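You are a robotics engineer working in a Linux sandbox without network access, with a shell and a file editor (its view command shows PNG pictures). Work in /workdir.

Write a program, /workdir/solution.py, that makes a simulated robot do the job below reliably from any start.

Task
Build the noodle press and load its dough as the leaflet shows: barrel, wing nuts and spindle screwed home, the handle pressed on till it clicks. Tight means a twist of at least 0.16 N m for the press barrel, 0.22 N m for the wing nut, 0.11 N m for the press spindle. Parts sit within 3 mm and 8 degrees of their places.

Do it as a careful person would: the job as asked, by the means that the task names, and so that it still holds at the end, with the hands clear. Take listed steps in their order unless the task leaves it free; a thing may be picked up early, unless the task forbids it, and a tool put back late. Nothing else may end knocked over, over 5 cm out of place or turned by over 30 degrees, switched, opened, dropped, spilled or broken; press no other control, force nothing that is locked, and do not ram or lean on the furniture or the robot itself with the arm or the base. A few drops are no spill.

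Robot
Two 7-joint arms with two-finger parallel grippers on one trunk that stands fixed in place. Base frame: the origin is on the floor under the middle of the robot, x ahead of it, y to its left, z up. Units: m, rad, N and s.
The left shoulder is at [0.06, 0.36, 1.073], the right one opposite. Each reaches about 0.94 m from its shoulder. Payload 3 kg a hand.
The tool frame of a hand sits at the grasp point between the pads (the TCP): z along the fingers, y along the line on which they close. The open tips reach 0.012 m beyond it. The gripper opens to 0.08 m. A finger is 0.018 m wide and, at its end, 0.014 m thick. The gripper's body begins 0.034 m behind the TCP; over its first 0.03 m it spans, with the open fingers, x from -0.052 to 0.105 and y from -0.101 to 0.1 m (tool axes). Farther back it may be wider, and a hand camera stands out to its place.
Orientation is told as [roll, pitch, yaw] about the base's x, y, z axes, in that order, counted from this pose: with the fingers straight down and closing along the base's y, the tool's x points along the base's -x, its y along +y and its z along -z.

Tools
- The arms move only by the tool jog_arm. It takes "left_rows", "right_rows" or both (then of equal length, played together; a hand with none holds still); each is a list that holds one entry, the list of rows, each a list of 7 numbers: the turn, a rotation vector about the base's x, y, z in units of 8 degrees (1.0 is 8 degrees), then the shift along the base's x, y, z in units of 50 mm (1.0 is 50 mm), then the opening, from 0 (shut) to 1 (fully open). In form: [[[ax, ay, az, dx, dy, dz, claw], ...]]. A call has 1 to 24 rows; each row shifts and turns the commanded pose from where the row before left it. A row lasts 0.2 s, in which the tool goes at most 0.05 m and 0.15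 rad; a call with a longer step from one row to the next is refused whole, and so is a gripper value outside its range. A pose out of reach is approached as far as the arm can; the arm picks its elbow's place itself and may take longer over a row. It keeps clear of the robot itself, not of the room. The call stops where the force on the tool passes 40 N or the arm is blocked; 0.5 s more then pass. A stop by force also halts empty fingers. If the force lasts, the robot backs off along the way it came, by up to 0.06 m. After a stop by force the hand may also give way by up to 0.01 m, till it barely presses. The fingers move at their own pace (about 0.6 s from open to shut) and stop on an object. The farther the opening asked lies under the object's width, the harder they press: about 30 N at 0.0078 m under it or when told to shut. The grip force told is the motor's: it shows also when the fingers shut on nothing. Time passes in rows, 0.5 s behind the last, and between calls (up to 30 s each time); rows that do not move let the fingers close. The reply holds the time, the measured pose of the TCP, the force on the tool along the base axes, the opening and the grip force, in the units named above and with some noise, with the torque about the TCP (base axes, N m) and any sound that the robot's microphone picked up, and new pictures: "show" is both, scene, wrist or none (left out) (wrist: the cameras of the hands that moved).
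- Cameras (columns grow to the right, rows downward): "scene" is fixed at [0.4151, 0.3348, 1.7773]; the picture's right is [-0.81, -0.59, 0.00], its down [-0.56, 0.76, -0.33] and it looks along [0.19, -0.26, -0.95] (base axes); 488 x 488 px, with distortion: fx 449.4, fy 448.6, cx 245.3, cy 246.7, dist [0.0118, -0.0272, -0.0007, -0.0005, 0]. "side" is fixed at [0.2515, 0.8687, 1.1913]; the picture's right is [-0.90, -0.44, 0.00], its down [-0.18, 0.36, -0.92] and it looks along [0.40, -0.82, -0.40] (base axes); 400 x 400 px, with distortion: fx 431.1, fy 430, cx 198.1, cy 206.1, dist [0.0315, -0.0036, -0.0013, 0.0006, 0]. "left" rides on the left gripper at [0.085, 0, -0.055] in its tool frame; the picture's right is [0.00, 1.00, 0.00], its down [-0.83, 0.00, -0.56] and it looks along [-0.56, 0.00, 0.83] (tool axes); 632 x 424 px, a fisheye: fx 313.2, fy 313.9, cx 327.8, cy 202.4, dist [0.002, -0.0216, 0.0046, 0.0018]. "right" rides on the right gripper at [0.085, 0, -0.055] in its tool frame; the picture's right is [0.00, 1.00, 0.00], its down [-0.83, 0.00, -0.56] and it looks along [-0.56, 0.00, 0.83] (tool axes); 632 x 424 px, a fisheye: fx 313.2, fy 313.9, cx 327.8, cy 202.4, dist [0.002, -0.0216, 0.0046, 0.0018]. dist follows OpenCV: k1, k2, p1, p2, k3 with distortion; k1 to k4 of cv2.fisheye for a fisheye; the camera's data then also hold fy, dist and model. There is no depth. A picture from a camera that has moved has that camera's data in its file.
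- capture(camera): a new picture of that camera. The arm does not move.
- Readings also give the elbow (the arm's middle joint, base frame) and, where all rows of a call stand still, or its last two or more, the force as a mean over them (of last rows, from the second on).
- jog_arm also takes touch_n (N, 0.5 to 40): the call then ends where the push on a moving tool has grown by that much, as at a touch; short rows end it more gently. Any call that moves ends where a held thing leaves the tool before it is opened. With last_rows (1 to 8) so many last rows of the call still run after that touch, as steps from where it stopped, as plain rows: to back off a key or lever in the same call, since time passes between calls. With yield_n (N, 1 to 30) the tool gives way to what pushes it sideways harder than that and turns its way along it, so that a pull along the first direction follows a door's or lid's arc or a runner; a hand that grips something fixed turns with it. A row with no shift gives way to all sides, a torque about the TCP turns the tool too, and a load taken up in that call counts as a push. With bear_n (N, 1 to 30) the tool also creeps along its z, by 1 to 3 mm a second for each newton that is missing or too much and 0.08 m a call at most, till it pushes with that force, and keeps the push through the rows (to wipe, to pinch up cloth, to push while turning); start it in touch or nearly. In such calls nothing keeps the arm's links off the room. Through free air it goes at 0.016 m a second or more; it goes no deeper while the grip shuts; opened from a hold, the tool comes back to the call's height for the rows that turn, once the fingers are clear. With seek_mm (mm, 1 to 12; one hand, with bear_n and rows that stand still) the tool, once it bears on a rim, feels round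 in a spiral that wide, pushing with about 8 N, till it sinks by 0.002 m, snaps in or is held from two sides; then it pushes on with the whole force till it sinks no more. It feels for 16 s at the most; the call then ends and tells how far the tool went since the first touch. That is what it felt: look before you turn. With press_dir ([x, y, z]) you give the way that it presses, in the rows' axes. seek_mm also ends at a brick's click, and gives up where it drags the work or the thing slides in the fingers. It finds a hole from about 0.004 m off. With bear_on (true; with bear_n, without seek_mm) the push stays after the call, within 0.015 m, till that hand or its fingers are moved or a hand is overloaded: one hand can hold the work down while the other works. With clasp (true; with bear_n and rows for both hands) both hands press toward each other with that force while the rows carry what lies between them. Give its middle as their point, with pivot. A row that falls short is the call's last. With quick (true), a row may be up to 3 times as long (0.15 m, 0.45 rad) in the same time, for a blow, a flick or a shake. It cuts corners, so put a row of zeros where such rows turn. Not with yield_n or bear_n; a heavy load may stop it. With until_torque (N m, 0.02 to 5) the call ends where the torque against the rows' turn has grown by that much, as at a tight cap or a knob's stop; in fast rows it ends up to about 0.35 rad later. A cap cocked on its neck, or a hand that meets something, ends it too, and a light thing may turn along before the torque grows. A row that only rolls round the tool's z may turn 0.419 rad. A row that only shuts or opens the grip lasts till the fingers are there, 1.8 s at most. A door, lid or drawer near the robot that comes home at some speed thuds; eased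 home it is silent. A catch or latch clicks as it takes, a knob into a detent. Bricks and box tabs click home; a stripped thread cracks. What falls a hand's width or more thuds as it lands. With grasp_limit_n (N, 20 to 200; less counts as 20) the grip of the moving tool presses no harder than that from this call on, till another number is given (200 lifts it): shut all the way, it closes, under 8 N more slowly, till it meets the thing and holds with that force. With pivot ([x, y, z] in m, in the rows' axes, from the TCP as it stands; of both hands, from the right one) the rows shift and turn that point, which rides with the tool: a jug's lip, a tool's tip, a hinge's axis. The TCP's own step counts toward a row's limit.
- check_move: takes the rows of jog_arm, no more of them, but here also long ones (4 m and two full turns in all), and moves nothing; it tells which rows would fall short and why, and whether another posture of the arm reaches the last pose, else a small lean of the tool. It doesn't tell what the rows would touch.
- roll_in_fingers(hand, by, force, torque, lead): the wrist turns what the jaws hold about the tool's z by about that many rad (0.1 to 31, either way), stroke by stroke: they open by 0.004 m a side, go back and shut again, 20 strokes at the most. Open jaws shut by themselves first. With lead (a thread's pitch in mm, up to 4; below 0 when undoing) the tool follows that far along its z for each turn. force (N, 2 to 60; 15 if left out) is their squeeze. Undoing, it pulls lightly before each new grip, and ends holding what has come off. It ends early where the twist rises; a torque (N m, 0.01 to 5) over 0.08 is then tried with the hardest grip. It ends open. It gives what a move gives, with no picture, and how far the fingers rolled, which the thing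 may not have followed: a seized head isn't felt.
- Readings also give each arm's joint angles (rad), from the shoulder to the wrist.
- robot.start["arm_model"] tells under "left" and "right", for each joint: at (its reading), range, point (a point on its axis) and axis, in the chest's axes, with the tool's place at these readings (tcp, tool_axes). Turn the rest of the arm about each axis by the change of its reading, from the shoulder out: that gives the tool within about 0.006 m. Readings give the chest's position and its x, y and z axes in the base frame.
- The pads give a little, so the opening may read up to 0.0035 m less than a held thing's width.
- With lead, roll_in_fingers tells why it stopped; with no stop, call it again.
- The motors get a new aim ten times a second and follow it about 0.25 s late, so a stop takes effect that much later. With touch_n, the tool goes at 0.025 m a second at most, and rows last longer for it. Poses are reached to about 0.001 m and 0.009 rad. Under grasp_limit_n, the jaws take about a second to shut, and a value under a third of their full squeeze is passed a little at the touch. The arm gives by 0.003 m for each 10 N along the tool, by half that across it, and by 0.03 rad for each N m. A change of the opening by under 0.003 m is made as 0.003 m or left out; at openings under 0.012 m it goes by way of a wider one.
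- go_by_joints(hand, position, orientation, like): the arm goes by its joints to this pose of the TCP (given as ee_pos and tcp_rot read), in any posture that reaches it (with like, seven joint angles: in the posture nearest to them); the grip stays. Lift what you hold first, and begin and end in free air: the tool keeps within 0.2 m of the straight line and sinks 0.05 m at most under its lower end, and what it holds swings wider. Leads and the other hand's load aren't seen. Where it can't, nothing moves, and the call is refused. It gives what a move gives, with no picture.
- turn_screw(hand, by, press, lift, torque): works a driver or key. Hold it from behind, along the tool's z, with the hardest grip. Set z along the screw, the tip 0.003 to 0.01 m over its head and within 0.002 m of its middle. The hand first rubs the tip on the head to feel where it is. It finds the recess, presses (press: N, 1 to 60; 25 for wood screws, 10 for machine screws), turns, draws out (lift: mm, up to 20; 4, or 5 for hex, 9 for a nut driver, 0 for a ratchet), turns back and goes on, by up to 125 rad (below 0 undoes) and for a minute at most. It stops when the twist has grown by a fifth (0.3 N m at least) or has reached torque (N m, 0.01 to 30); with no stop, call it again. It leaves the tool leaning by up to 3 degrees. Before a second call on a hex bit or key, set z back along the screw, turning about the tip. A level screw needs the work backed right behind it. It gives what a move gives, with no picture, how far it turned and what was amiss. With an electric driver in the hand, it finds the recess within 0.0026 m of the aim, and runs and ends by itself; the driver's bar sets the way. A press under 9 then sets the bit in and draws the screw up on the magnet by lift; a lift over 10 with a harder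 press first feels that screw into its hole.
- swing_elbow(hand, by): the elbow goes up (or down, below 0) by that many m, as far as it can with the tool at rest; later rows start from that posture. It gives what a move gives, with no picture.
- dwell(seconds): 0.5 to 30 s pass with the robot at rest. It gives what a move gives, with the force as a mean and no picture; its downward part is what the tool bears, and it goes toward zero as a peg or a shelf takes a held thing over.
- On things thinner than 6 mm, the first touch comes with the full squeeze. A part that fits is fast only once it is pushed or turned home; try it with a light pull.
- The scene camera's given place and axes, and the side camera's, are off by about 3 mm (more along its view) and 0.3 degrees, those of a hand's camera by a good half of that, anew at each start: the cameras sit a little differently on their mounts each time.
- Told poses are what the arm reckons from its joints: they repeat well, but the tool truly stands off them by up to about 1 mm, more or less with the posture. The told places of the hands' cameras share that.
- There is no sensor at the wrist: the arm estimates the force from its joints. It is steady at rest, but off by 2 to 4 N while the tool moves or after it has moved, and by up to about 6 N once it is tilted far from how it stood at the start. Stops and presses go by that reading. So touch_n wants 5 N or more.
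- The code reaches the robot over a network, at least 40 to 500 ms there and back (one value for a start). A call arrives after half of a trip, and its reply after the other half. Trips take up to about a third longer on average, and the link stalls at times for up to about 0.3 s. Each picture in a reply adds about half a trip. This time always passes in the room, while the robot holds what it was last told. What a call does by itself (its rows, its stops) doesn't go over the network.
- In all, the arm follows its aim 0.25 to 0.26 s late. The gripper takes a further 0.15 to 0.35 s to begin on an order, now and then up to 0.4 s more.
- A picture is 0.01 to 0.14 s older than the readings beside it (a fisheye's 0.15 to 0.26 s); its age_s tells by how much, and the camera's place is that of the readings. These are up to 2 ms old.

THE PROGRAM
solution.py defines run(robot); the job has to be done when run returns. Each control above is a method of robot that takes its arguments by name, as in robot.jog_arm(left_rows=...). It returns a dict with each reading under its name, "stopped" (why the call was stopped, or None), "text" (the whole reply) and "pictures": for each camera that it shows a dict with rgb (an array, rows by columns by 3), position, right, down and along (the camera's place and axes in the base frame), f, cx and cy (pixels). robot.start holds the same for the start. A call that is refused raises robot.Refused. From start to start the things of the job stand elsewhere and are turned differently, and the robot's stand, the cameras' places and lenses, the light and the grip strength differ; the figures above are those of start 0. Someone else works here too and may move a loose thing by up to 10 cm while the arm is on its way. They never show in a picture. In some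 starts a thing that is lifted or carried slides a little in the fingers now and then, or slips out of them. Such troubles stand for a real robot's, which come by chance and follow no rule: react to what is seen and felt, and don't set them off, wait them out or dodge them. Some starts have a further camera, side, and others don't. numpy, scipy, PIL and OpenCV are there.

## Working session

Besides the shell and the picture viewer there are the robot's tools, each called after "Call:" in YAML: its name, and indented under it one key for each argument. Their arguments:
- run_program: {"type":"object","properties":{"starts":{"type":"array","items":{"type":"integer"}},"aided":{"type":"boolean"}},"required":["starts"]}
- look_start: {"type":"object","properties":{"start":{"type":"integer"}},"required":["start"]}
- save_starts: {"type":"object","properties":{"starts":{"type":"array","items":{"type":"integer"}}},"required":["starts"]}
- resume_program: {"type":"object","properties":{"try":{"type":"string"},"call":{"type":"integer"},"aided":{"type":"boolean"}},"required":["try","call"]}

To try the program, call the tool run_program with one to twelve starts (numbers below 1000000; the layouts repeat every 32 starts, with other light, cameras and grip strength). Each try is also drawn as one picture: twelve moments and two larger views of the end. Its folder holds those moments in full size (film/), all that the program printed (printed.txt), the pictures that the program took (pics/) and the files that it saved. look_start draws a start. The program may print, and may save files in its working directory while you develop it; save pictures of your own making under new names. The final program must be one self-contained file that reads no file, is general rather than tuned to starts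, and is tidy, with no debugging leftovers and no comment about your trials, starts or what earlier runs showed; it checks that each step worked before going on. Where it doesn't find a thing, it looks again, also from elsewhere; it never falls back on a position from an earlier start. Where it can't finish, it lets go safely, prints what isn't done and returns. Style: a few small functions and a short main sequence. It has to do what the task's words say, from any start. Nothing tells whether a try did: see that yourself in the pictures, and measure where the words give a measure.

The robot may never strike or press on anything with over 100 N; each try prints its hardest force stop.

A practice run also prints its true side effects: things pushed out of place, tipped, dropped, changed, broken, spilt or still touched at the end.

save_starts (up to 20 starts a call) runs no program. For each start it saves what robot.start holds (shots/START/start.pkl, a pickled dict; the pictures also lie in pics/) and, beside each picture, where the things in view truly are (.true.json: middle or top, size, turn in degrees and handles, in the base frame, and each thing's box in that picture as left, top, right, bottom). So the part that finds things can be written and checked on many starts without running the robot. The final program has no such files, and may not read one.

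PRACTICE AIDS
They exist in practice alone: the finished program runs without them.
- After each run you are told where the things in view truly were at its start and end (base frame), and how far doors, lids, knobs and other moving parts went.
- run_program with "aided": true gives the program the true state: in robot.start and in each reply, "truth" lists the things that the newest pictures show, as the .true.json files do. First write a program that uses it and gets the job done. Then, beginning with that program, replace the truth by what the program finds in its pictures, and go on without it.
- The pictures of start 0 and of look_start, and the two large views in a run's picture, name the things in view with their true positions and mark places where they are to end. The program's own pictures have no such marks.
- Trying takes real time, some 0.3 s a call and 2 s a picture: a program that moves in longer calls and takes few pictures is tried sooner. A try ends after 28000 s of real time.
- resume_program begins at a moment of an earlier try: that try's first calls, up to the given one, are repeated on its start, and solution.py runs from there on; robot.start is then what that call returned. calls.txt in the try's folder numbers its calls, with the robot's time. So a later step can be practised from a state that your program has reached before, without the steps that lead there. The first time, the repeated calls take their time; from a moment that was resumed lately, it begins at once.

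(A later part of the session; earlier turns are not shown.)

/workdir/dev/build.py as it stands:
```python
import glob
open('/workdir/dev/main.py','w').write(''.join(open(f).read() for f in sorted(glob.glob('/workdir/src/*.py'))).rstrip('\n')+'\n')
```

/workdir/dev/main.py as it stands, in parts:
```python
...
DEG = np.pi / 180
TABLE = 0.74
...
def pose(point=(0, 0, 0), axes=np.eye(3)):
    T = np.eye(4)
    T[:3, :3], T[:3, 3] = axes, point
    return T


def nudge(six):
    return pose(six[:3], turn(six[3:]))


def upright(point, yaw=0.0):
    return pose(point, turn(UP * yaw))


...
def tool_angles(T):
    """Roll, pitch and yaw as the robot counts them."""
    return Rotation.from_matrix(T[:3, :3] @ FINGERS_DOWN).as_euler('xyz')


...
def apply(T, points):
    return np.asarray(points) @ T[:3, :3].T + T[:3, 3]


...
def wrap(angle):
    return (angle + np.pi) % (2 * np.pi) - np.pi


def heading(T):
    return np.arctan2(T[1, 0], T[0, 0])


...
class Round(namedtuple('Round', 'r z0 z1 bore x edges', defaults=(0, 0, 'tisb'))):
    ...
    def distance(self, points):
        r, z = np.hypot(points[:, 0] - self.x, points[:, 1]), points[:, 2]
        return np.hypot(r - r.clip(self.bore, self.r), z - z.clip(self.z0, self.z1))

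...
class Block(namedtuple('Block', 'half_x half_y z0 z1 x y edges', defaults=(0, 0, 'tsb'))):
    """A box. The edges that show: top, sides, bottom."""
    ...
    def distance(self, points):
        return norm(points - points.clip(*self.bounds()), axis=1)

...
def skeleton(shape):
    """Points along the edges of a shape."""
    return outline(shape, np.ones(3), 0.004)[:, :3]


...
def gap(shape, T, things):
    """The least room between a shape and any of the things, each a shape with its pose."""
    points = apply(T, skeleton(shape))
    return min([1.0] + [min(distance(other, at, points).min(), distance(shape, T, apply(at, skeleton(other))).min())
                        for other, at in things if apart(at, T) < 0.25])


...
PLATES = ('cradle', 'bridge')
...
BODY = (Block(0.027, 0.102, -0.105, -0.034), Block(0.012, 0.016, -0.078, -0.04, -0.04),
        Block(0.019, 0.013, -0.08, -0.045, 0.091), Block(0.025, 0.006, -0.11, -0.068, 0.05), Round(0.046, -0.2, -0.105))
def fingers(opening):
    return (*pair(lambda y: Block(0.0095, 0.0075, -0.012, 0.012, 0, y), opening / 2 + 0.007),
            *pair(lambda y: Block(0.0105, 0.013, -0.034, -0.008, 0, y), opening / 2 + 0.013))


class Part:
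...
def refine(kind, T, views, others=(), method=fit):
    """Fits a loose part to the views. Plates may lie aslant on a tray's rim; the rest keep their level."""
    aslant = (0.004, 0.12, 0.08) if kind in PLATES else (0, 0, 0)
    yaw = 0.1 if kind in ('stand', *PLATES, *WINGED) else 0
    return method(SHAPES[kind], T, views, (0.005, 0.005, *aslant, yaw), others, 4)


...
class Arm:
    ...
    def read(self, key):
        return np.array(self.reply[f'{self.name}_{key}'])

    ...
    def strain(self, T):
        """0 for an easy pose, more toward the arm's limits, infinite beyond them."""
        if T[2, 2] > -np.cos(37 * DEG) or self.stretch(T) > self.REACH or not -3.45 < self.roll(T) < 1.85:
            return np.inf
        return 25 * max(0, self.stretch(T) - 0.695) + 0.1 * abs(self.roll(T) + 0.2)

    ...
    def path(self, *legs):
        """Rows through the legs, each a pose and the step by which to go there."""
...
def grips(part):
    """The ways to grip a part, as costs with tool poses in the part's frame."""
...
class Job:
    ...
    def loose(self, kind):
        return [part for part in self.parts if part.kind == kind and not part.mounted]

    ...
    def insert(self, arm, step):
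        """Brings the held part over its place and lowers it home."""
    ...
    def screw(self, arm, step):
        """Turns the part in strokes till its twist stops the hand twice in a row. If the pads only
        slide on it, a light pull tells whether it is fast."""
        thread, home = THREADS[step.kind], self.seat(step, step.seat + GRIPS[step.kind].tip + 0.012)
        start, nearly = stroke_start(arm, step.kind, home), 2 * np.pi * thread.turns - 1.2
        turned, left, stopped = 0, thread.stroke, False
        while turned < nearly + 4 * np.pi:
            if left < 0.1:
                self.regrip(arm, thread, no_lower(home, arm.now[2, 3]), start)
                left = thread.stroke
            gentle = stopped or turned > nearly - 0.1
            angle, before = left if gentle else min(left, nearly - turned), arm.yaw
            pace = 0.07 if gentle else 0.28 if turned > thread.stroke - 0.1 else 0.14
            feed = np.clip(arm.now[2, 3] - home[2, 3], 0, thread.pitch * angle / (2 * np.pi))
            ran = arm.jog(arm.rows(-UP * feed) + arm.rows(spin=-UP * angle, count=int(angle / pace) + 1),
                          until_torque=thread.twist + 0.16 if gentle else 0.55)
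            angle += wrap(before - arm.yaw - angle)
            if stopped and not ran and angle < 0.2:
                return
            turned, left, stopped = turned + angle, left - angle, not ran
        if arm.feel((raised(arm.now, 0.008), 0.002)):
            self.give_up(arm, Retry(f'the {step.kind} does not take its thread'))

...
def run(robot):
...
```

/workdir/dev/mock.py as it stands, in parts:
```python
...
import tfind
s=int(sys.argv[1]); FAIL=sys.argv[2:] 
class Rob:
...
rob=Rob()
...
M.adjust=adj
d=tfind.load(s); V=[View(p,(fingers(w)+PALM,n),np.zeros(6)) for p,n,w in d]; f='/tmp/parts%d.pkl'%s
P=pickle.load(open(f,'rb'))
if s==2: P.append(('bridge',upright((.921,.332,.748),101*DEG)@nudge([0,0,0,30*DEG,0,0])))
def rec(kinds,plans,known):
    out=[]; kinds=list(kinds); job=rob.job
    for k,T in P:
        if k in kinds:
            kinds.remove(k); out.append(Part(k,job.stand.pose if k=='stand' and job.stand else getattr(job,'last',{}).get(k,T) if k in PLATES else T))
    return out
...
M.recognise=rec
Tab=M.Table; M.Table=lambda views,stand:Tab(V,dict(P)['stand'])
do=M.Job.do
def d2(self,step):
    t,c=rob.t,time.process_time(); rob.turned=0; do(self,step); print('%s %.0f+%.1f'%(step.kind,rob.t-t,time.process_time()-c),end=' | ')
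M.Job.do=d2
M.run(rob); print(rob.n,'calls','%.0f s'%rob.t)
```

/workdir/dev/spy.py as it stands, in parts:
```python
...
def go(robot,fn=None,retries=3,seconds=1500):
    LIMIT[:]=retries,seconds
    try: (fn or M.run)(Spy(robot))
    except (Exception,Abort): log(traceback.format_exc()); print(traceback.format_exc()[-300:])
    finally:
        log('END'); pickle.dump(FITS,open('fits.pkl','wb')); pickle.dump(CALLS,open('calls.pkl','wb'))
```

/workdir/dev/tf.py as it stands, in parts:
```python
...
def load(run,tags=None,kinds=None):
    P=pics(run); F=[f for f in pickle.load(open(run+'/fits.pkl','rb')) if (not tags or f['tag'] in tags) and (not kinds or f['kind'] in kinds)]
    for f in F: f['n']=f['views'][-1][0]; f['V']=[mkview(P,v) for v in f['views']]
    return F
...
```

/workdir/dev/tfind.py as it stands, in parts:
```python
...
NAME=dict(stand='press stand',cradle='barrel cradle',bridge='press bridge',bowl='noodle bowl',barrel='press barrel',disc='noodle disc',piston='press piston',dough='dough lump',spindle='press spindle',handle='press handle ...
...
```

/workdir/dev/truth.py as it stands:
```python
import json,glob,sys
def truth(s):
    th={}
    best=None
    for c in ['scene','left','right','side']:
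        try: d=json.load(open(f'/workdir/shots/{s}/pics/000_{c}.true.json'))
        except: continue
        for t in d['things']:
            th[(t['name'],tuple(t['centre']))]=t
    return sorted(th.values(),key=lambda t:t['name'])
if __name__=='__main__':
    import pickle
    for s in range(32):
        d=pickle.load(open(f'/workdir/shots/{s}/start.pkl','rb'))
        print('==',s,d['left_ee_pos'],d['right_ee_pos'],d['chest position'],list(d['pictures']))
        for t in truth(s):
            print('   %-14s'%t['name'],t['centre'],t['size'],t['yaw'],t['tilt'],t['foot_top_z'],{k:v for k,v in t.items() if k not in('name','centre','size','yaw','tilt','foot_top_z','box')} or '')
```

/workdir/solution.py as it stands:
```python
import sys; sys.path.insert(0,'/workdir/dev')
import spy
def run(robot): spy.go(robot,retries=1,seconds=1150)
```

```bash
cd /workdir; python3 - <<'EOF'
import re
p='src/6_job.py'; s=open(p).read()
s=s.replace("            angle += wrap(before - arm.yaw - angle)\n","            angle = wrap(before - arm.yaw - 2.5) + 2.5\n")
open(p,'w').write(s)
EOF
python3 dev/build.py; cat > /tmp/t1.py <<'EOF'
import sys,pickle; sys.path.insert(0,'/workdir/dev')
from main import *
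from truth import truth
class R: start=pickle.load(open('/workdir/shots/0/start.pkl','rb'))
job=Job(R); job.parts=[Part(*p) for p in pickle.load(open('/tmp/parts0.pkl','rb'))]
for p in job.parts: print(p.kind,np.round(p.pose[:3,3],3),round(heading(p.pose)/DEG))
print([(t['name'],t['centre'],t['yaw']) for t in truth(0) if t['name']=='wing nut'])
arm=job.arms[1]
for part in job.loose('nut'):
  things=[(p.shape,p.pose) for p in job.parts if p.kind in('nut','spindle','handle') and p is not part]
  for c,g in grips(part):
    T=part.pose@g
    if abs(tool_angles(T)[:2]).max()<.01:
        jaws=fingers(.03)
        print(np.round(tool_angles(T)/DEG),round(arm.strain(T),2),round(gap(jaws,T,things),4),round(gap(BODY,T,things),4),round(gap(BODY,T,[(part.shape,part.pose)]),4),round(apply(T, skeleton(BODY))[:, 2].min() - TABLE - 0.013,4))
EOF
python3 /tmp/t1.py
```

```text
dough [ 0.599 -0.192  0.744] 0
piston [ 0.598 -0.285  0.744] 0
handle [ 0.792 -0.255  0.744] 89
bridge [0.57  0.421 0.751] 51
dough [ 0.599 -0.117  0.744] 0
barrel [0.712 0.262 0.744] 0
nut [ 0.689 -0.115  0.744] 91
cradle [0.584 0.164 0.747] 25
disc [0.612 0.244 0.753] 0
spindle [ 0.713 -0.205  0.744] 0
stand [0.747 0.068 0.74 ] 92
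nut [ 0.688 -0.28   0.744] 91
spacer [ 0.794 -0.111  0.744] 0
spacer [ 0.794 -0.166  0.744] 0
bowl [0.73  0.395 0.744] 0
[('wing nut', [0.69, -0.115, 0.754], -90.0), ('wing nut', [0.69, -0.28, 0.754], -90.0)]
[ 0.  0. 91.] 0.1 0.0657 0.0007 0.0314 0.042
[ 0.  0. 96.] 0.11 0.0674 0.0 0.0314 0.042
[  0.   0. 101.] 0.12 0.0688 0.0 0.0314 0.042
[  0.   0. 106.] 0.13 0.07 0.0 0.0314 0.042
[   0.    0. -104.] inf 0.0568 0.0278 0.0314 0.042
[  0.   0. -99.] inf 0.0603 0.0259 0.0314 0.042
[  0.   0. -94.] inf 0.0634 0.025 0.0314 0.042
[  0.   0. -89.] inf 0.0657 0.025 0.0314 0.042
[  0.   0. -84.] 0.2 0.0674 0.0259 0.0314 0.042
[  0.   0. -79.] 0.2 0.0688 0.027 0.0314 0.042
[  0.   0. -74.] 0.19 0.07 0.0272 0.0314 0.042
[ 0.  0. 76.] 0.07 0.0568 0.0193 0.0314 0.042
[ 0.  0. 81.] 0.08 0.0603 0.0121 0.0314 0.042
[ 0.  0. 86.] 0.09 0.0634 0.0046 0.0314 0.042
[ 0.  0. 91.] 0.13 0.0503 0.0111 0.0314 0.042
[ 0.  0. 96.] 0.14 0.0477 0.0124 0.0314 0.042
[  0.   0. 101.] 0.14 0.0446 0.0147 0.0314 0.042
[  0.   0. 106.] 0.15 0.041 0.018 0.0314 0.042
[   0.    0. -104.] inf 0.0551 0.0 0.0314 0.042
[  0.   0. -99.] inf 0.0538 0.0 0.0314 0.042
[  0.   0. -94.] 0.2 0.0523 0.0007 0.0314 0.042
[  0.   0. -89.] 0.19 0.0503 0.0007 0.0314 0.042
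[  0.   0. -84.] 0.18 0.0477 0.0063 0.0314 0.042
[  0.   0. -79.] 0.17 0.0446 0.0126 0.0314 0.042
[  0.   0. -74.] 0.16 0.041 0.019 0.0314 0.042
[ 0.  0. 76.] 0.1 0.0551 0.0131 0.0314 0.042
[ 0.  0. 81.] 0.11 0.0538 0.0123 0.0314 0.042
[ 0.  0. 86.] 0.12 0.0523 0.0111 0.0314 0.042
```

```bash
cd /workdir; cat > /tmp/t2.py <<'EOF'
import sys; sys.argv=['x','0']
src=open('/workdir/dev/mock.py').read().replace("M.run(rob);","#")
exec(src)
gp=M.Job.grip_pose
def g2(self,arm,part,seat):
    if part.kind=='nut':
        print(arm.name,np.round(self.stand.pose[:3,3],3),part.pose[:3,3])
        for c,g in grips(part):
            T=part.pose@g
            if abs(tool_angles(T)[:2]).max()<.01: print(np.round(tool_angles(T)/DEG),round(arm.strain(T),2),[(p.kind,round(gap(BODY,T,[(p.shape,p.pose)]),4)) for p in self.parts if gap(BODY,T,[(p.shape,p.pose)])<.014])
        sys.exit()
    return gp(self,arm,part,seat)
M.Job.grip_pose=g2
M.run(rob)
EOF
python3 /tmp/t2.py
```

```text
bowl 29+0.9 | cradle 35+2.0 | disc 28+1.1 | barrel 73+0.5 | dough 32+1.1 | dough 29+1.1 | piston 28+1.2 | spacer 33+1.1 | spacer 33+1.1 | bridge 32+1.9 | right [0.677 0.038 0.74 ] [ 0.68865413 -0.11528538  0.744     ]
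[ 0.  0. 91.] 0.1 [('spindle', np.float64(0.0007))]
[ 0.  0. 96.] 0.11 [('spindle', np.float64(0.0))]
[  0.   0. 101.] 0.12 [('spindle', np.float64(0.0))]
[  0.   0. 106.] 0.13 [('spindle', np.float64(0.0))]
[   0.    0. -104.] inf [('cradle', np.float64(0.0)), ('spacer', np.float64(0.011))]
[  0.   0. -99.] inf [('cradle', np.float64(0.0)), ('stand', np.float64(0.0084)), ('spacer', np.float64(0.0033))]
[  0.   0. -94.] inf [('cradle', np.float64(0.0)), ('stand', np.float64(0.0005)), ('spacer', np.float64(0.0))]
[  0.   0. -89.] inf [('cradle', np.float64(0.0)), ('stand', np.float64(0.0)), ('spacer', np.float64(0.0))]
[  0.   0. -84.] 0.2 [('cradle', np.float64(0.0)), ('stand', np.float64(0.0)), ('spacer', np.float64(0.0))]
[  0.   0. -79.] 0.2 [('cradle', np.float64(0.0)), ('stand', np.float64(0.0)), ('spacer', np.float64(0.0))]
[  0.   0. -74.] 0.19 [('cradle', np.float64(0.0)), ('stand', np.float64(0.0)), ('spacer', np.float64(0.0))]
[ 0.  0. 76.] 0.07 []
[ 0.  0. 81.] 0.08 [('spindle', np.float64(0.0121))]
[ 0.  0. 86.] 0.09 [('spindle', np.float64(0.0046))]
```

```bash
cd /workdir; python3 - <<'EOF'
import sys; sys.path.insert(0,'dev')
from truth import truth
for t in truth(2): print({k:v for k,v in t.items() if k!='box'})
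for s in range(32):
    T=truth(s); print(s,[(t['name'].split()[-1][:3],round(t['yaw']),round(t['tilt'])) for t in T if t['name'] in('wing nut','press handle','press stand','barrel cradle','press bridge')],len(T))
EOF
```

```text
{'name': 'barrel cradle', 'centre': [0.645, 0.281, 0.762], 'size': [0.15, 0.068, 0.019], 'yaw': 146.0, 'tilt': 0, 'foot_top_z': [0.753, 0.772]}
{'name': 'dough lump', 'centre': [0.65, -0.217, 0.756], 'size': [0.043, 0.043, 0.024], 'yaw': -90.0, 'tilt': 0, 'foot_top_z': [0.744, 0.768]}
{'name': 'dough lump', 'centre': [0.65, -0.292, 0.756], 'size': [0.043, 0.043, 0.024], 'yaw': -90.0, 'tilt': 0, 'foot_top_z': [0.744, 0.768]}
{'name': 'noodle bowl', 'centre': [0.781, 0.308, 0.762], 'size': [0.09, 0.09, 0.036], 'yaw': -84.0, 'tilt': 0, 'foot_top_z': [0.744, 0.78]}
{'name': 'noodle disc', 'centre': [0.695, 0.135, 0.755], 'size': [0.053, 0.053, 0.004], 'yaw': -84.0, 'tilt': 0, 'foot_top_z': [0.753, 0.757]}
{'name': 'press barrel', 'centre': [0.788, 0.173, 0.774], 'size': [0.057, 0.057, 0.06], 'yaw': -84.0, 'tilt': 0, 'foot_top_z': [0.744, 0.804]}
{'name': 'press bridge', 'centre': [0.925, 0.333, 0.755], 'size': [0.15, 0.03, 0.018], 'yaw': 101.0, 'tilt': 30, 'foot_top_z': [0.74, 0.771]}
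{'name': 'press handle', 'centre': [0.845, -0.355, 0.753], 'size': [0.112, 0.024, 0.018], 'yaw': -90.0, 'tilt': 0, 'foot_top_z': [0.744, 0.762]}
{'name': 'press piston', 'centre': [0.65, -0.385, 0.758], 'size': [0.046, 0.046, 0.029], 'yaw': -90.0, 'tilt': 0, 'foot_top_z': [0.744, 0.773]}
{'name': 'press spindle', 'centre': [0.765, -0.305, 0.782], 'size': [0.028, 0.028, 0.076], 'yaw': -90.0, 'tilt': 0, 'foot_top_z': [0.744, 0.82]}
{'name': 'press stand', 'centre': [0.778, -0.028, 0.832], 'size': [0.17, 0.11, 0.184], 'yaw': -82.0, 'tilt': 0, 'foot_top_z': [0.74, 0.924]}
{'name': 'red tray', 'centre': [0.745, -0.3, 0.755], 'size': [0.26, 0.29, 0.03], 'yaw': -90.0, 'tilt': 0, 'foot_top_z': [0.74, 0.77]}
{'name': 'spacer tube', 'centre': [0.845, -0.21, 0.789], 'size': [0.018, 0.018, 0.09], 'yaw': -90.0, 'tilt': 0, 'foot_top_z': [0.744, 0.834]}
{'name': 'spacer tube', 'centre': [0.845, -0.265, 0.789], 'size': [0.018, 0.018, 0.09], 'yaw': -90.0, 'tilt': 0, 'foot_top_z': [0.744, 0.834]}
{'name': 'wing nut', 'centre': [0.74, -0.215, 0.754], 'size': [0.036, 0.017, 0.021], 'yaw': -90.0, 'tilt': 0, 'foot_top_z': [0.744, 0.765]}
{'name': 'wing nut', 'centre': [0.74, -0.38, 0.754], 'size': [0.036, 0.017, 0.021], 'yaw': -90.0, 'tilt': 0, 'foot_top_z': [0.744, 0.765]}
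0 [('cra', 25, 7), ('bri', 51, 14), ('han', -90, 0), ('sta', -88, 0), ('nut', -90, 0), ('nut', -90, 0)] 16
1 [('cra', -44, 8), ('bri', 106, 0), ('han', -90, 0), ('sta', -66, 0), ('nut', -90, 0), ('nut', -90, 0)] 16
2 [('cra', 146, 0), ('bri', 101, 30), ('han', -90, 0), ('sta', -82, 0), ('nut', -90, 0), ('nut', -90, 0)] 16
3 [('cra', 63, 0), ('bri', 163, 13), ('han', -90, 0), ('sta', -86, 0), ('nut', -90, 0), ('nut', -90, 0)] 16
4 [('cra', -61, 7), ('bri', 57, 0), ('han', -90, 0), ('sta', -88, 0), ('nut', -90, 0), ('nut', -90, 0)] 16
5 [('cra', -90, 0), ('bri', -176, 0), ('han', -90, 0), ('sta', -95, 0), ('nut', -90, 0), ('nut', -90, 0)] 16
6 [('cra', -62, 0), ('bri', -91, 0), ('han', -90, 0), ('sta', -75, 0), ('nut', -90, 0), ('nut', -90, 0)] 16
7 [('cra', -166, 0), ('bri', -143, 7), ('han', -87, 0), ('sta', -75, 0), ('nut', -87, 0), ('nut', -87, 0)] 16
8 [('cra', -88, 0), ('bri', -88, 0), ('han', -88, 0), ('sta', -95, 0), ('nut', -88, 0), ('nut', -88, 0)] 16
9 [('cra', -81, 0), ('bri', 69, 0), ('han', -90, 0), ('sta', -115, 0), ('nut', -90, 0), ('nut', -90, 0)] 16
10 [('cra', 175, 0), ('bri', -106, 0), ('han', -90, 0), ('sta', -98, 0), ('nut', -90, 0), ('nut', -90, 0)] 16
11 [('cra', -90, 0), ('bri', -81, 0), ('han', -91, 0), ('sta', -104, 0), ('nut', -91, 0), ('nut', -91, 0)] 16
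12 [('cra', -97, 0), ('bri', 127, 0), ('han', -90, 0), ('sta', -107, 0), ('nut', -90, 0), ('nut', -90, 0)] 16
13 [('cra', 74, 0), ('bri', 55, 0), ('han', -90, 0), ('sta', -73, 0), ('nut', -90, 0), ('nut', -90, 0)] 16
14 [('cra', 45, 0), ('bri', 98, 0), ('han', -90, 0), ('sta', -94, 0), ('nut', -90, 0), ('nut', -90, 0)] 16
15 [('cra', -82, 10), ('bri', -69, 0), ('han', -95, 0), ('sta', -96, 0), ('nut', -95, 0), ('nut', -95, 0)] 16
16 [('cra', -113, 9), ('bri', 71, 0), ('han', -90, 0), ('sta', -78, 0), ('nut', -90, 0), ('nut', -90, 0)] 16
17 [('cra', -88, 0), ('bri', -174, 0), ('han', -90, 0), ('sta', -88, 0), ('nut', -90, 0), ('nut', -90, 0)] 16
18 [('cra', 66, 0), ('bri', 176, 9), ('han', -91, 0), ('sta', -71, 0), ('nut', -91, 0), ('nut', -91, 0)] 16
19 [('cra', 96, 0), ('bri', 80, 20), ('han', -90, 0), ('sta', -97, 0), ('nut', -90, 0), ('nut', -90, 0)] 16
20 [('cra', -87, 0), ('bri', 69, 15), ('han', -90, 0), ('sta', -98, 0), ('nut', -90, 0), ('nut', -90, 0)] 16
21 [('cra', -124, 0), ('bri', -12, 31), ('han', -90, 0), ('sta', -80, 0), ('nut', -90, 0), ('nut', -90, 0)] 16
22 [('cra', 5, 0), ('bri', 158, 7), ('han', -90, 0), ('sta', -81, 0), ('nut', -90, 0), ('nut', -90, 0)] 16
23 [('cra', 50, 0), ('bri', 96, 0), ('han', -90, 0), ('sta', -106, 0), ('nut', -90, 0), ('nut', -90, 0)] 16
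24 [('cra', 72, 0), ('bri', -39, 9), ('han', -90, 0), ('sta', -99, 0), ('nut', -90, 0), ('nut', -90, 0)] 16
25 [('cra', 131, 0), ('bri', 160, 9), ('han', -90, 0), ('sta', -81, 0), ('nut', -90, 0), ('nut', -90, 0)] 16
26 [('cra', -93, 0), ('bri', -92, 29), ('han', -90, 0), ('sta', -110, 0), ('nut', -90, 0), ('nut', -90, 0)] 16
27 [('cra', 86, 14), ('bri', -88, 0), ('han', -90, 0), ('sta', -88, 0), ('nut', -90, 0), ('nut', -90, 0)] 16
28 [('cra', 161, 0), ('bri', -55, 0), ('han', -90, 0), ('sta', -92, 0), ('nut', -90, 0), ('nut', -90, 0)] 16
29 [('cra', -81, 0), ('bri', 93, 25), ('han', -90, 0), ('sta', -70, 0), ('nut', -90, 0), ('nut', -90, 0)] 16
30 [('cra', -89, 0), ('bri', -120, 0), ('han', -97, 0), ('sta', -95, 0), ('nut', -97, 0), ('nut', -97, 0)] 16
31 [('cra', 114, 0), ('bri', -99, 0), ('han', -90, 0), ('sta', -81, 0), ('nut', -90, 0), ('nut', -90, 0)] 16
```

```bash
cd /workdir; python3 - <<'EOF'
p='dev/mock.py'; s=open(p).read()
a=s.index("d=tfind.load(s)"); b=s.index("def rec(")
s=s[:a]+'''from truth import truth
TR=truth(s); P=[]; TRAYS=[]; KIND={v:k for k,v in tfind.NAME.items()}
for t in TR:
    if t['name'] in KIND: P.append((KIND[t['name']],upright(t['centre'],t['yaw']*DEG)@nudge([0,0,0,t['tilt']*DEG*(t['tilt']>15),0,0])@pose((0,0,-t['size'][2]/2))))
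    else: TRAYS.append(((Block(t['size'][0]/2,t['size'][1]/2,0,.01),),upright([*t['centre'][:2],.74],t['yaw']*DEG)))
D=dict(P); F=upright(D['barrel'][:3,3]*[1,1,0]+[0,0,.74],heading(D['barrel'])); q=apply(inv(F),[D[k][:3,3] for k in('bowl','barrel','disc')]); lo,hi=q.min(0)-.06,q.max(0)+.06
TRAYS.append(((Block(*(hi-lo)[:2]/2,0,.01,*(hi+lo)[:2]/2),),F))
class Tab:
    def __init__(s,*a): s.things=[(p.shape[:1],p.pose,p) for p in rob.job.parts if p.kind in PLATES+('stand',)]
    def room(s,lifted=()):
        th=TRAYS+[(a,b) for a,b,p in s.things if p not in lifted]
        return lambda pts: min(min(distance(sh,T,np.c_[pts[:,:2],pts[:,0]*0+T[2,3]+.003]).min() for sh,T in th),pts[:,0].min()-.33)
M.Table=Tab
M.refine_turned=lambda kind,T,views,others=():M.refine(kind,T,views,others)
'''+s[b:]
s=s.replace("Tab=M.Table; M.Table=lambda views,stand:Tab(V,dict(P)['stand'])\n","")
s=s.replace("print('%s %.0f+%.1f'%(step.kind,rob.t-t,time.process_time()-c),end=' | ')","V and print('%s %.0f+%.1f'%(step.kind,rob.t-t,time.process_time()-c),end=' | ')").replace("FAIL=sys.argv[2:] ","FAIL=sys.argv[2:]; V=os.environ.get('V')")
s=s.replace("M.run(rob); print(rob.n,'calls','%.0f s'%rob.t)","M.run(rob); print(s,rob.n,'calls','%.0f s'%rob.t,np.round((rob.job.stand.pose-D['stand'])[:2,3],2))")
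open(p,'w').write(s)
EOF
(for s in $(seq 0 2 31); do python3 dev/mock.py $s 2>&1 | tail -4 | uniq| cut -c1-150| tr '\n' ' '; echo; done > /tmp/m0.txt &
for s in $(seq 1 2 31); do python3 dev/mock.py $s 2>&1 | tail -4 | uniq| cut -c1-150| tr '\n' ' '; echo; done > /tmp/m1.txt; wait); cat /tmp/m0.txt /tmp/m1.txt
```

```text
The press is built and loaded. 0 359 calls 815 s [-0.07 -0.03] 
Looking again: the bridge needs another grip. The press is built and loaded. 2 384 calls 864 s [-0.05 -0.01] 
The press is built and loaded. 4 359 calls 818 s [-0.12 -0.07] 
The press is built and loaded. 6 338 calls 763 s [0. 0.] 
The press is built and loaded. 8 359 calls 813 s [-0.04 -0.02] 
The press is built and loaded. 10 359 calls 811 s [-0.01 -0.01] 
The press is built and loaded. 12 338 calls 763 s [-0.  0.] 
The press is built and loaded. 14 359 calls 812 s [-0.03 -0.01] 
The press is built and loaded. 16 359 calls 812 s [-0.02 -0.02] 
The press is built and loaded. 18 359 calls 813 s [-0.05  0.  ] 
The press is built and loaded. 20 359 calls 812 s [-0.03 -0.01] 
The press is built and loaded. 22 338 calls 763 s [-0.  0.] 
The press is built and loaded. 24 359 calls 817 s [-0.11 -0.02] 
The press is built and loaded. 26 359 calls 811 s [-0.01 -0.  ] 
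The press is built and loaded. 28 338 calls 763 s [0. 0.] 
The press is built and loaded. 30 359 calls 812 s [-0.02 -0.01] 
The press is built and loaded. 1 338 calls 763 s [-0. -0.] 
The press is built and loaded. 3 359 calls 813 s [-0.01 -0.04] 
The press is built and loaded. 5 338 calls 763 s [0. 0.] 
The press is built and loaded. 7 338 calls 763 s [0. 0.] 
The press is built and loaded. 9 359 calls 818 s [-0.12 -0.02] 
The press is built and loaded. 11 359 calls 817 s [-0.12  0.  ] 
The press is built and loaded. 13 338 calls 763 s [-0.  0.] 
The press is built and loaded. 15 338 calls 763 s [0. 0.] 
The press is built and loaded. 17 359 calls 817 s [-0.11 -0.02] 
The press is built and loaded. 19 359 calls 812 s [-0.02 -0.02] 
The press is built and loaded. 21 338 calls 763 s [0. 0.] 
The press is built and loaded. 23 338 calls 763 s [0. 0.] 
The press is built and loaded. 25 359 calls 816 s [-0.08 -0.05] 
The press is built and loaded. 27 338 calls 763 s [ 0. -0.] 
The press is built and loaded. 29 338 calls 763 s [ 0. -0.] 
The press is built and loaded. 31 338 calls 763 s [0. 0.] 
```

```bash
cd /workdir; for f in "measure:stand:14" "locate:bowl:9" "inspect:disc:30" "calibrate:stand:1" "carry_stand:stand:1" "inspect:nut:100"; do echo "== $f"; timeout 300 python3 dev/mock.py 0 $f 2>&1 | tail -6 | cut -c1-200; done
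```

```text
== measure:stand:14
The press is built and loaded.
0 360 calls 817 s [-0.06 -0.07]
== locate:bowl:9
Looking again: the bowl is not where it was seen.
The press is built and loaded.
0 375 calls 840 s [-0.07 -0.03]
== inspect:disc:30
The press is built and loaded.
0 363 calls 821 s [-0.07 -0.03]
== calibrate:stand:1
Looking again: the stand is not where it was seen.
The press is built and loaded.
0 382 calls 853 s [-0.07 -0.03]
== carry_stand:stand:1
Looking again: the stand is not where it was seen.
The press is built and loaded.
0 382 calls 855 s [-0.07 -0.03]
== inspect:nut:100
Looking again: the nut is not on its seat.
The press is built and loaded.
0 422 calls 963 s [-0.07 -0.03]
```

```bash
cd /workdir; sed -i 's/retries=1/retries=2/' solution.py
```

```text
(no output)
```

Call:
run_program:
  starts: [0,1,5,2]

```text
start 0: the program ran to its end; ended at 969 s after 433 calls; force stops 0; side effects: none; picture: runs/026_start0/film.png
truly, at the start (base frame, m): press stand middle [0.747, 0.067, 0.832], turned -88.0 degrees; noodle bowl middle [0.73, 0.398, 0.762], turned -96.0 degrees; barrel cradle middle [0.582, 0.164, 0.758], turned 25.0 degrees; noodle disc middle [0.611, 0.246, 0.755], turned -95.0 degrees; press piston middle [0.6, -0.285, 0.758], turned -90.0 degrees; press bridge middle [0.566, 0.423, 0.762], turned 51.0 degrees; dough lump middle [0.6, -0.117, 0.756], turned -90.0 degrees; spacer tube middle [0.795, -0.11, 0.789], turned -90.0 degrees; dough lump middle [0.6, -0.192, 0.756], turned -90.0 degrees; spacer tube middle [0.795, -0.165, 0.789], turned -90.0 degrees; press barrel middle [0.711, 0.264, 0.774], turned -96.0 degrees; wing nut middle [0.69, -0.115, 0.754], turned -90.0 degrees; wing nut middle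 [0.69, -0.28, 0.754], turned -90.0 degrees; press spindle middle [0.715, -0.205, 0.782], turned -90.0 degrees; press handle middle [0.795, -0.255, 0.753], turned -90.0 degrees; red tray middle [0.695, -0.2, 0.755], turned -90.0 degrees
truly, at the end (base frame, m): press stand middle [0.677, 0.036, 0.832], turned -88.0 degrees; noodle bowl middle [0.677, 0.035, 0.77], turned -134.0 degrees; barrel cradle middle [0.676, 0.035, 0.809], turned 92.0 degrees; noodle disc middle [0.677, 0.034, 0.81], turned -110.0 degrees; press piston middle [0.677, 0.035, 0.874], turned -62.0 degrees; press bridge middle [0.676, 0.035, 0.907], turned 92.0 degrees; dough lump middle [0.674, 0.037, 0.848], turned -83.0 degrees; spacer tube middle [0.674, 0.096, 0.853], turned -67.0 degrees; dough lump middle [0.675, 0.035, 0.824], turned -78.0 degrees; spacer tube middle [0.679, -0.024, 0.853], turned -69.0 degrees; press barrel middle [0.676, 0.035, 0.842], turned -164.0 degrees; wing nut middle [0.678, -0.024, 0.918], turned -45.0 degrees; wing nut middle [0.675, 0.096, 0.918], turned -49.0 degrees; press spindle middle [0.676, 0.035, 0.928], turned 78.0 degrees; press handle middle [0.676, 0.035, 0.961], turned -89.0 degrees; blue tray middle [0.705, 0.325, 0.746], turned -96.0 degrees
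The press is built and loaded.

start 1: the program ran to its end; ended at 1062 s after 445 calls; force stops 0; side effects: none; picture: runs/026_start1/film.png
truly, at the start (base frame, m): press stand middle [0.662, 0.059, 0.832], turned -66.0 degrees; noodle bowl middle [0.601, 0.415, 0.762], turned -86.0 degrees; barrel cradle middle [0.474, 0.181, 0.76], turned -44.0 degrees; noodle disc middle [0.509, 0.245, 0.755], turned -86.0 degrees; press piston middle [0.5, -0.285, 0.758], turned -90.0 degrees; press bridge middle [0.713, 0.293, 0.762], turned 106.0 degrees; dough lump middle [0.5, -0.117, 0.756], turned -90.0 degrees; spacer tube middle [0.695, -0.11, 0.789], turned -90.0 degrees; dough lump middle [0.5, -0.192, 0.756], turned -90.0 degrees; spacer tube middle [0.695, -0.165, 0.789], turned -90.0 degrees; press barrel middle [0.604, 0.28, 0.774], turned -86.0 degrees; wing nut middle [0.59, -0.115, 0.754], turned -90.0 degrees; wing nut middle [0.59, -0.28, 0.754], turned -90.0 degrees; press spindle middle [0.615, -0.205, 0.782], turned -90.0 degrees; press handle middle [0.695, -0.255, 0.753], turned -90.0 degrees; red tray middle [0.595, -0.2, 0.755], turned -90.0 degrees
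truly, at the end (base frame, m): press stand middle [0.66, 0.06, 0.832], turned -66.0 degrees; noodle bowl middle [0.66, 0.059, 0.77], turned 158.0 degrees; barrel cradle middle [0.66, 0.06, 0.809], turned -65.0 degrees; noodle disc middle [0.66, 0.059, 0.81], turned -96.0 degrees; press piston middle [0.661, 0.06, 0.874], turned -46.0 degrees; press bridge middle [0.66, 0.06, 0.907], turned 115.0 degrees; dough lump middle [0.661, 0.059, 0.848], turned -66.0 degrees; spacer tube middle [0.686, 0.005, 0.853], turned -67.0 degrees; dough lump middle [0.661, 0.059, 0.824], turned -55.0 degrees; spacer tube middle [0.635, 0.114, 0.853], turned -62.0 degrees; press barrel middle [0.66, 0.06, 0.842], turned -131.0 degrees; wing nut middle [0.685, 0.005, 0.918], turned -44.0 degrees; wing nut middle [0.635, 0.114, 0.918], turned -39.0 degrees; press spindle middle [0.66, 0.06, 0.928], turned 79.0 degrees; press handle middle [0.66, 0.06, 0.961], turned -64.0 degrees; blue tray middle [0.588, 0.339, 0.746], turned -86.0 degrees
Looking again: the bowl is not where it was seen.
The press is built and loaded.

start 5: the program ran to its end; ended at 988 s after 457 calls; force stops 0; side effects: none; picture: runs/026_start5/film.png
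truly, at the start (base frame, m): press stand middle [0.526, 0.063, 0.832], turned -95.0 degrees; noodle bowl middle [0.505, 0.41, 0.762], turned -90.0 degrees; barrel cradle middle [0.402, 0.374, 0.762], turned -90.0 degrees; noodle disc middle [0.403, 0.246, 0.755], turned -90.0 degrees; press piston middle [0.4, -0.285, 0.758], turned -90.0 degrees; press bridge middle [0.488, 0.496, 0.749], turned -176.0 degrees; dough lump middle [0.4, -0.117, 0.756], turned -90.0 degrees; spacer tube middle [0.595, -0.11, 0.789], turned -90.0 degrees; dough lump middle [0.4, -0.192, 0.756], turned -90.0 degrees; spacer tube middle [0.595, -0.165, 0.789], turned -90.0 degrees; press barrel middle [0.5, 0.275, 0.774], turned -90.0 degrees; wing nut middle [0.49, -0.115, 0.754], turned -90.0 degrees; wing nut middle [0.49, -0.28, 0.754], turned -90.0 degrees; press spindle middle [0.515, -0.205, 0.782], turned -90.0 degrees; press handle middle [0.595, -0.255, 0.753], turned -90.0 degrees; red tray middle [0.495, -0.2, 0.755], turned -90.0 degrees
truly, at the end (base frame, m): press stand middle [0.527, 0.063, 0.832], turned -95.0 degrees; noodle bowl middle [0.527, 0.064, 0.77], turned -140.0 degrees; barrel cradle middle [0.528, 0.064, 0.809], turned -95.0 degrees; noodle disc middle [0.528, 0.062, 0.81], turned -105.0 degrees; press piston middle [0.527, 0.063, 0.874], turned -63.0 degrees; press bridge middle [0.527, 0.062, 0.907], turned 85.0 degrees; dough lump middle [0.529, 0.066, 0.848], turned -80.0 degrees; spacer tube middle [0.523, 0.003, 0.853], turned -74.0 degrees; dough lump middle [0.529, 0.065, 0.824], turned -70.0 degrees; spacer tube middle [0.533, 0.123, 0.853], turned -54.0 degrees; press barrel middle [0.528, 0.064, 0.842], turned -162.0 degrees; wing nut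 middle [0.533, 0.123, 0.918], turned -28.0 degrees; wing nut middle [0.522, 0.003, 0.918], turned -42.0 degrees; press spindle middle [0.527, 0.062, 0.928], turned 83.0 degrees; press handle middle [0.527, 0.062, 0.961], turned -95.0 degrees; blue tray middle [0.488, 0.337, 0.746], turned -90.0 degrees
The press is built and loaded.

start 2: the program ran to its end; ended at 651 s after 292 calls; force stops 0; side effects: none; picture: runs/026_start2/film.png
truly, at the start (base frame, m): press stand middle [0.778, -0.028, 0.832], turned -82.0 degrees; noodle bowl middle [0.781, 0.308, 0.762], turned -84.0 degrees; barrel cradle middle [0.645, 0.281, 0.762], turned 146.0 degrees; noodle disc middle [0.695, 0.135, 0.755], turned -84.0 degrees; press piston middle [0.65, -0.385, 0.758], turned -90.0 degrees; press bridge middle [0.925, 0.333, 0.755], turned 101.0 degrees; dough lump middle [0.65, -0.217, 0.756], turned -90.0 degrees; spacer tube middle [0.845, -0.21, 0.789], turned -90.0 degrees; dough lump middle [0.65, -0.292, 0.756], turned -90.0 degrees; spacer tube middle [0.845, -0.265, 0.789], turned -90.0 degrees; press barrel middle [0.788, 0.173, 0.774], turned -84.0 degrees; wing nut middle [0.74, -0.215, 0.754], turned -90.0 degrees; wing nut middle [0.74, -0.38, 0.754], turned -90.0 degrees; press spindle middle [0.765, -0.305, 0.782], turned -90.0 degrees; press handle middle [0.845, -0.355, 0.753], turned -90.0 degrees; red tray middle [0.745, -0.3, 0.755], turned -90.0 degrees
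truly, at the end (base frame, m): press stand middle [0.731, -0.027, 0.832], turned -84.0 degrees; noodle bowl middle [0.731, -0.027, 0.77], turned -129.0 degrees; barrel cradle middle [0.731, -0.028, 0.809], turned 96.0 degrees; noodle disc middle [0.732, -0.028, 0.81], turned -100.0 degrees; press piston middle [0.731, -0.029, 0.874], turned -41.0 degrees; press bridge middle [0.925, 0.333, 0.755], turned 101.0 degrees; dough lump middle [0.729, -0.027, 0.824], turned -75.0 degrees; spacer tube middle [0.725, 0.033, 0.853], turned -74.0 degrees; dough lump middle [0.731, -0.028, 0.848], turned -65.0 degrees; spacer tube middle [0.737, -0.088, 0.853], turned -76.0 degrees; press barrel middle [0.731, -0.028, 0.842], turned -117.0 degrees; wing nut middle [0.74, -0.215, 0.754], turned -90.0 degrees; wing nut middle [0.74, -0.38, 0.754], turned -90.0 degrees; press spindle middle [0.765, -0.305, 0.782], turned -90.0 degrees; press handle middle [0.845, -0.355, 0.753], turned -90.0 degrees
Looking again: the disc slipped.
Looking again: a bridge is not to be seen.
persist(job.do, step)
    ~~~~~~~~~~~^^^^^^^^^^^^^^
  File "/workdir/dev/main.py", line 1258, in persist
    return action(*arguments)
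  File "/workdir/dev/spy.py", line 53, in w
    if RETRIES[0]>LIMIT[0]: raise Abort('retries')
                            ^^^^^^^^^^^^^^^^^^^^^^
spy.Abort: retries
```

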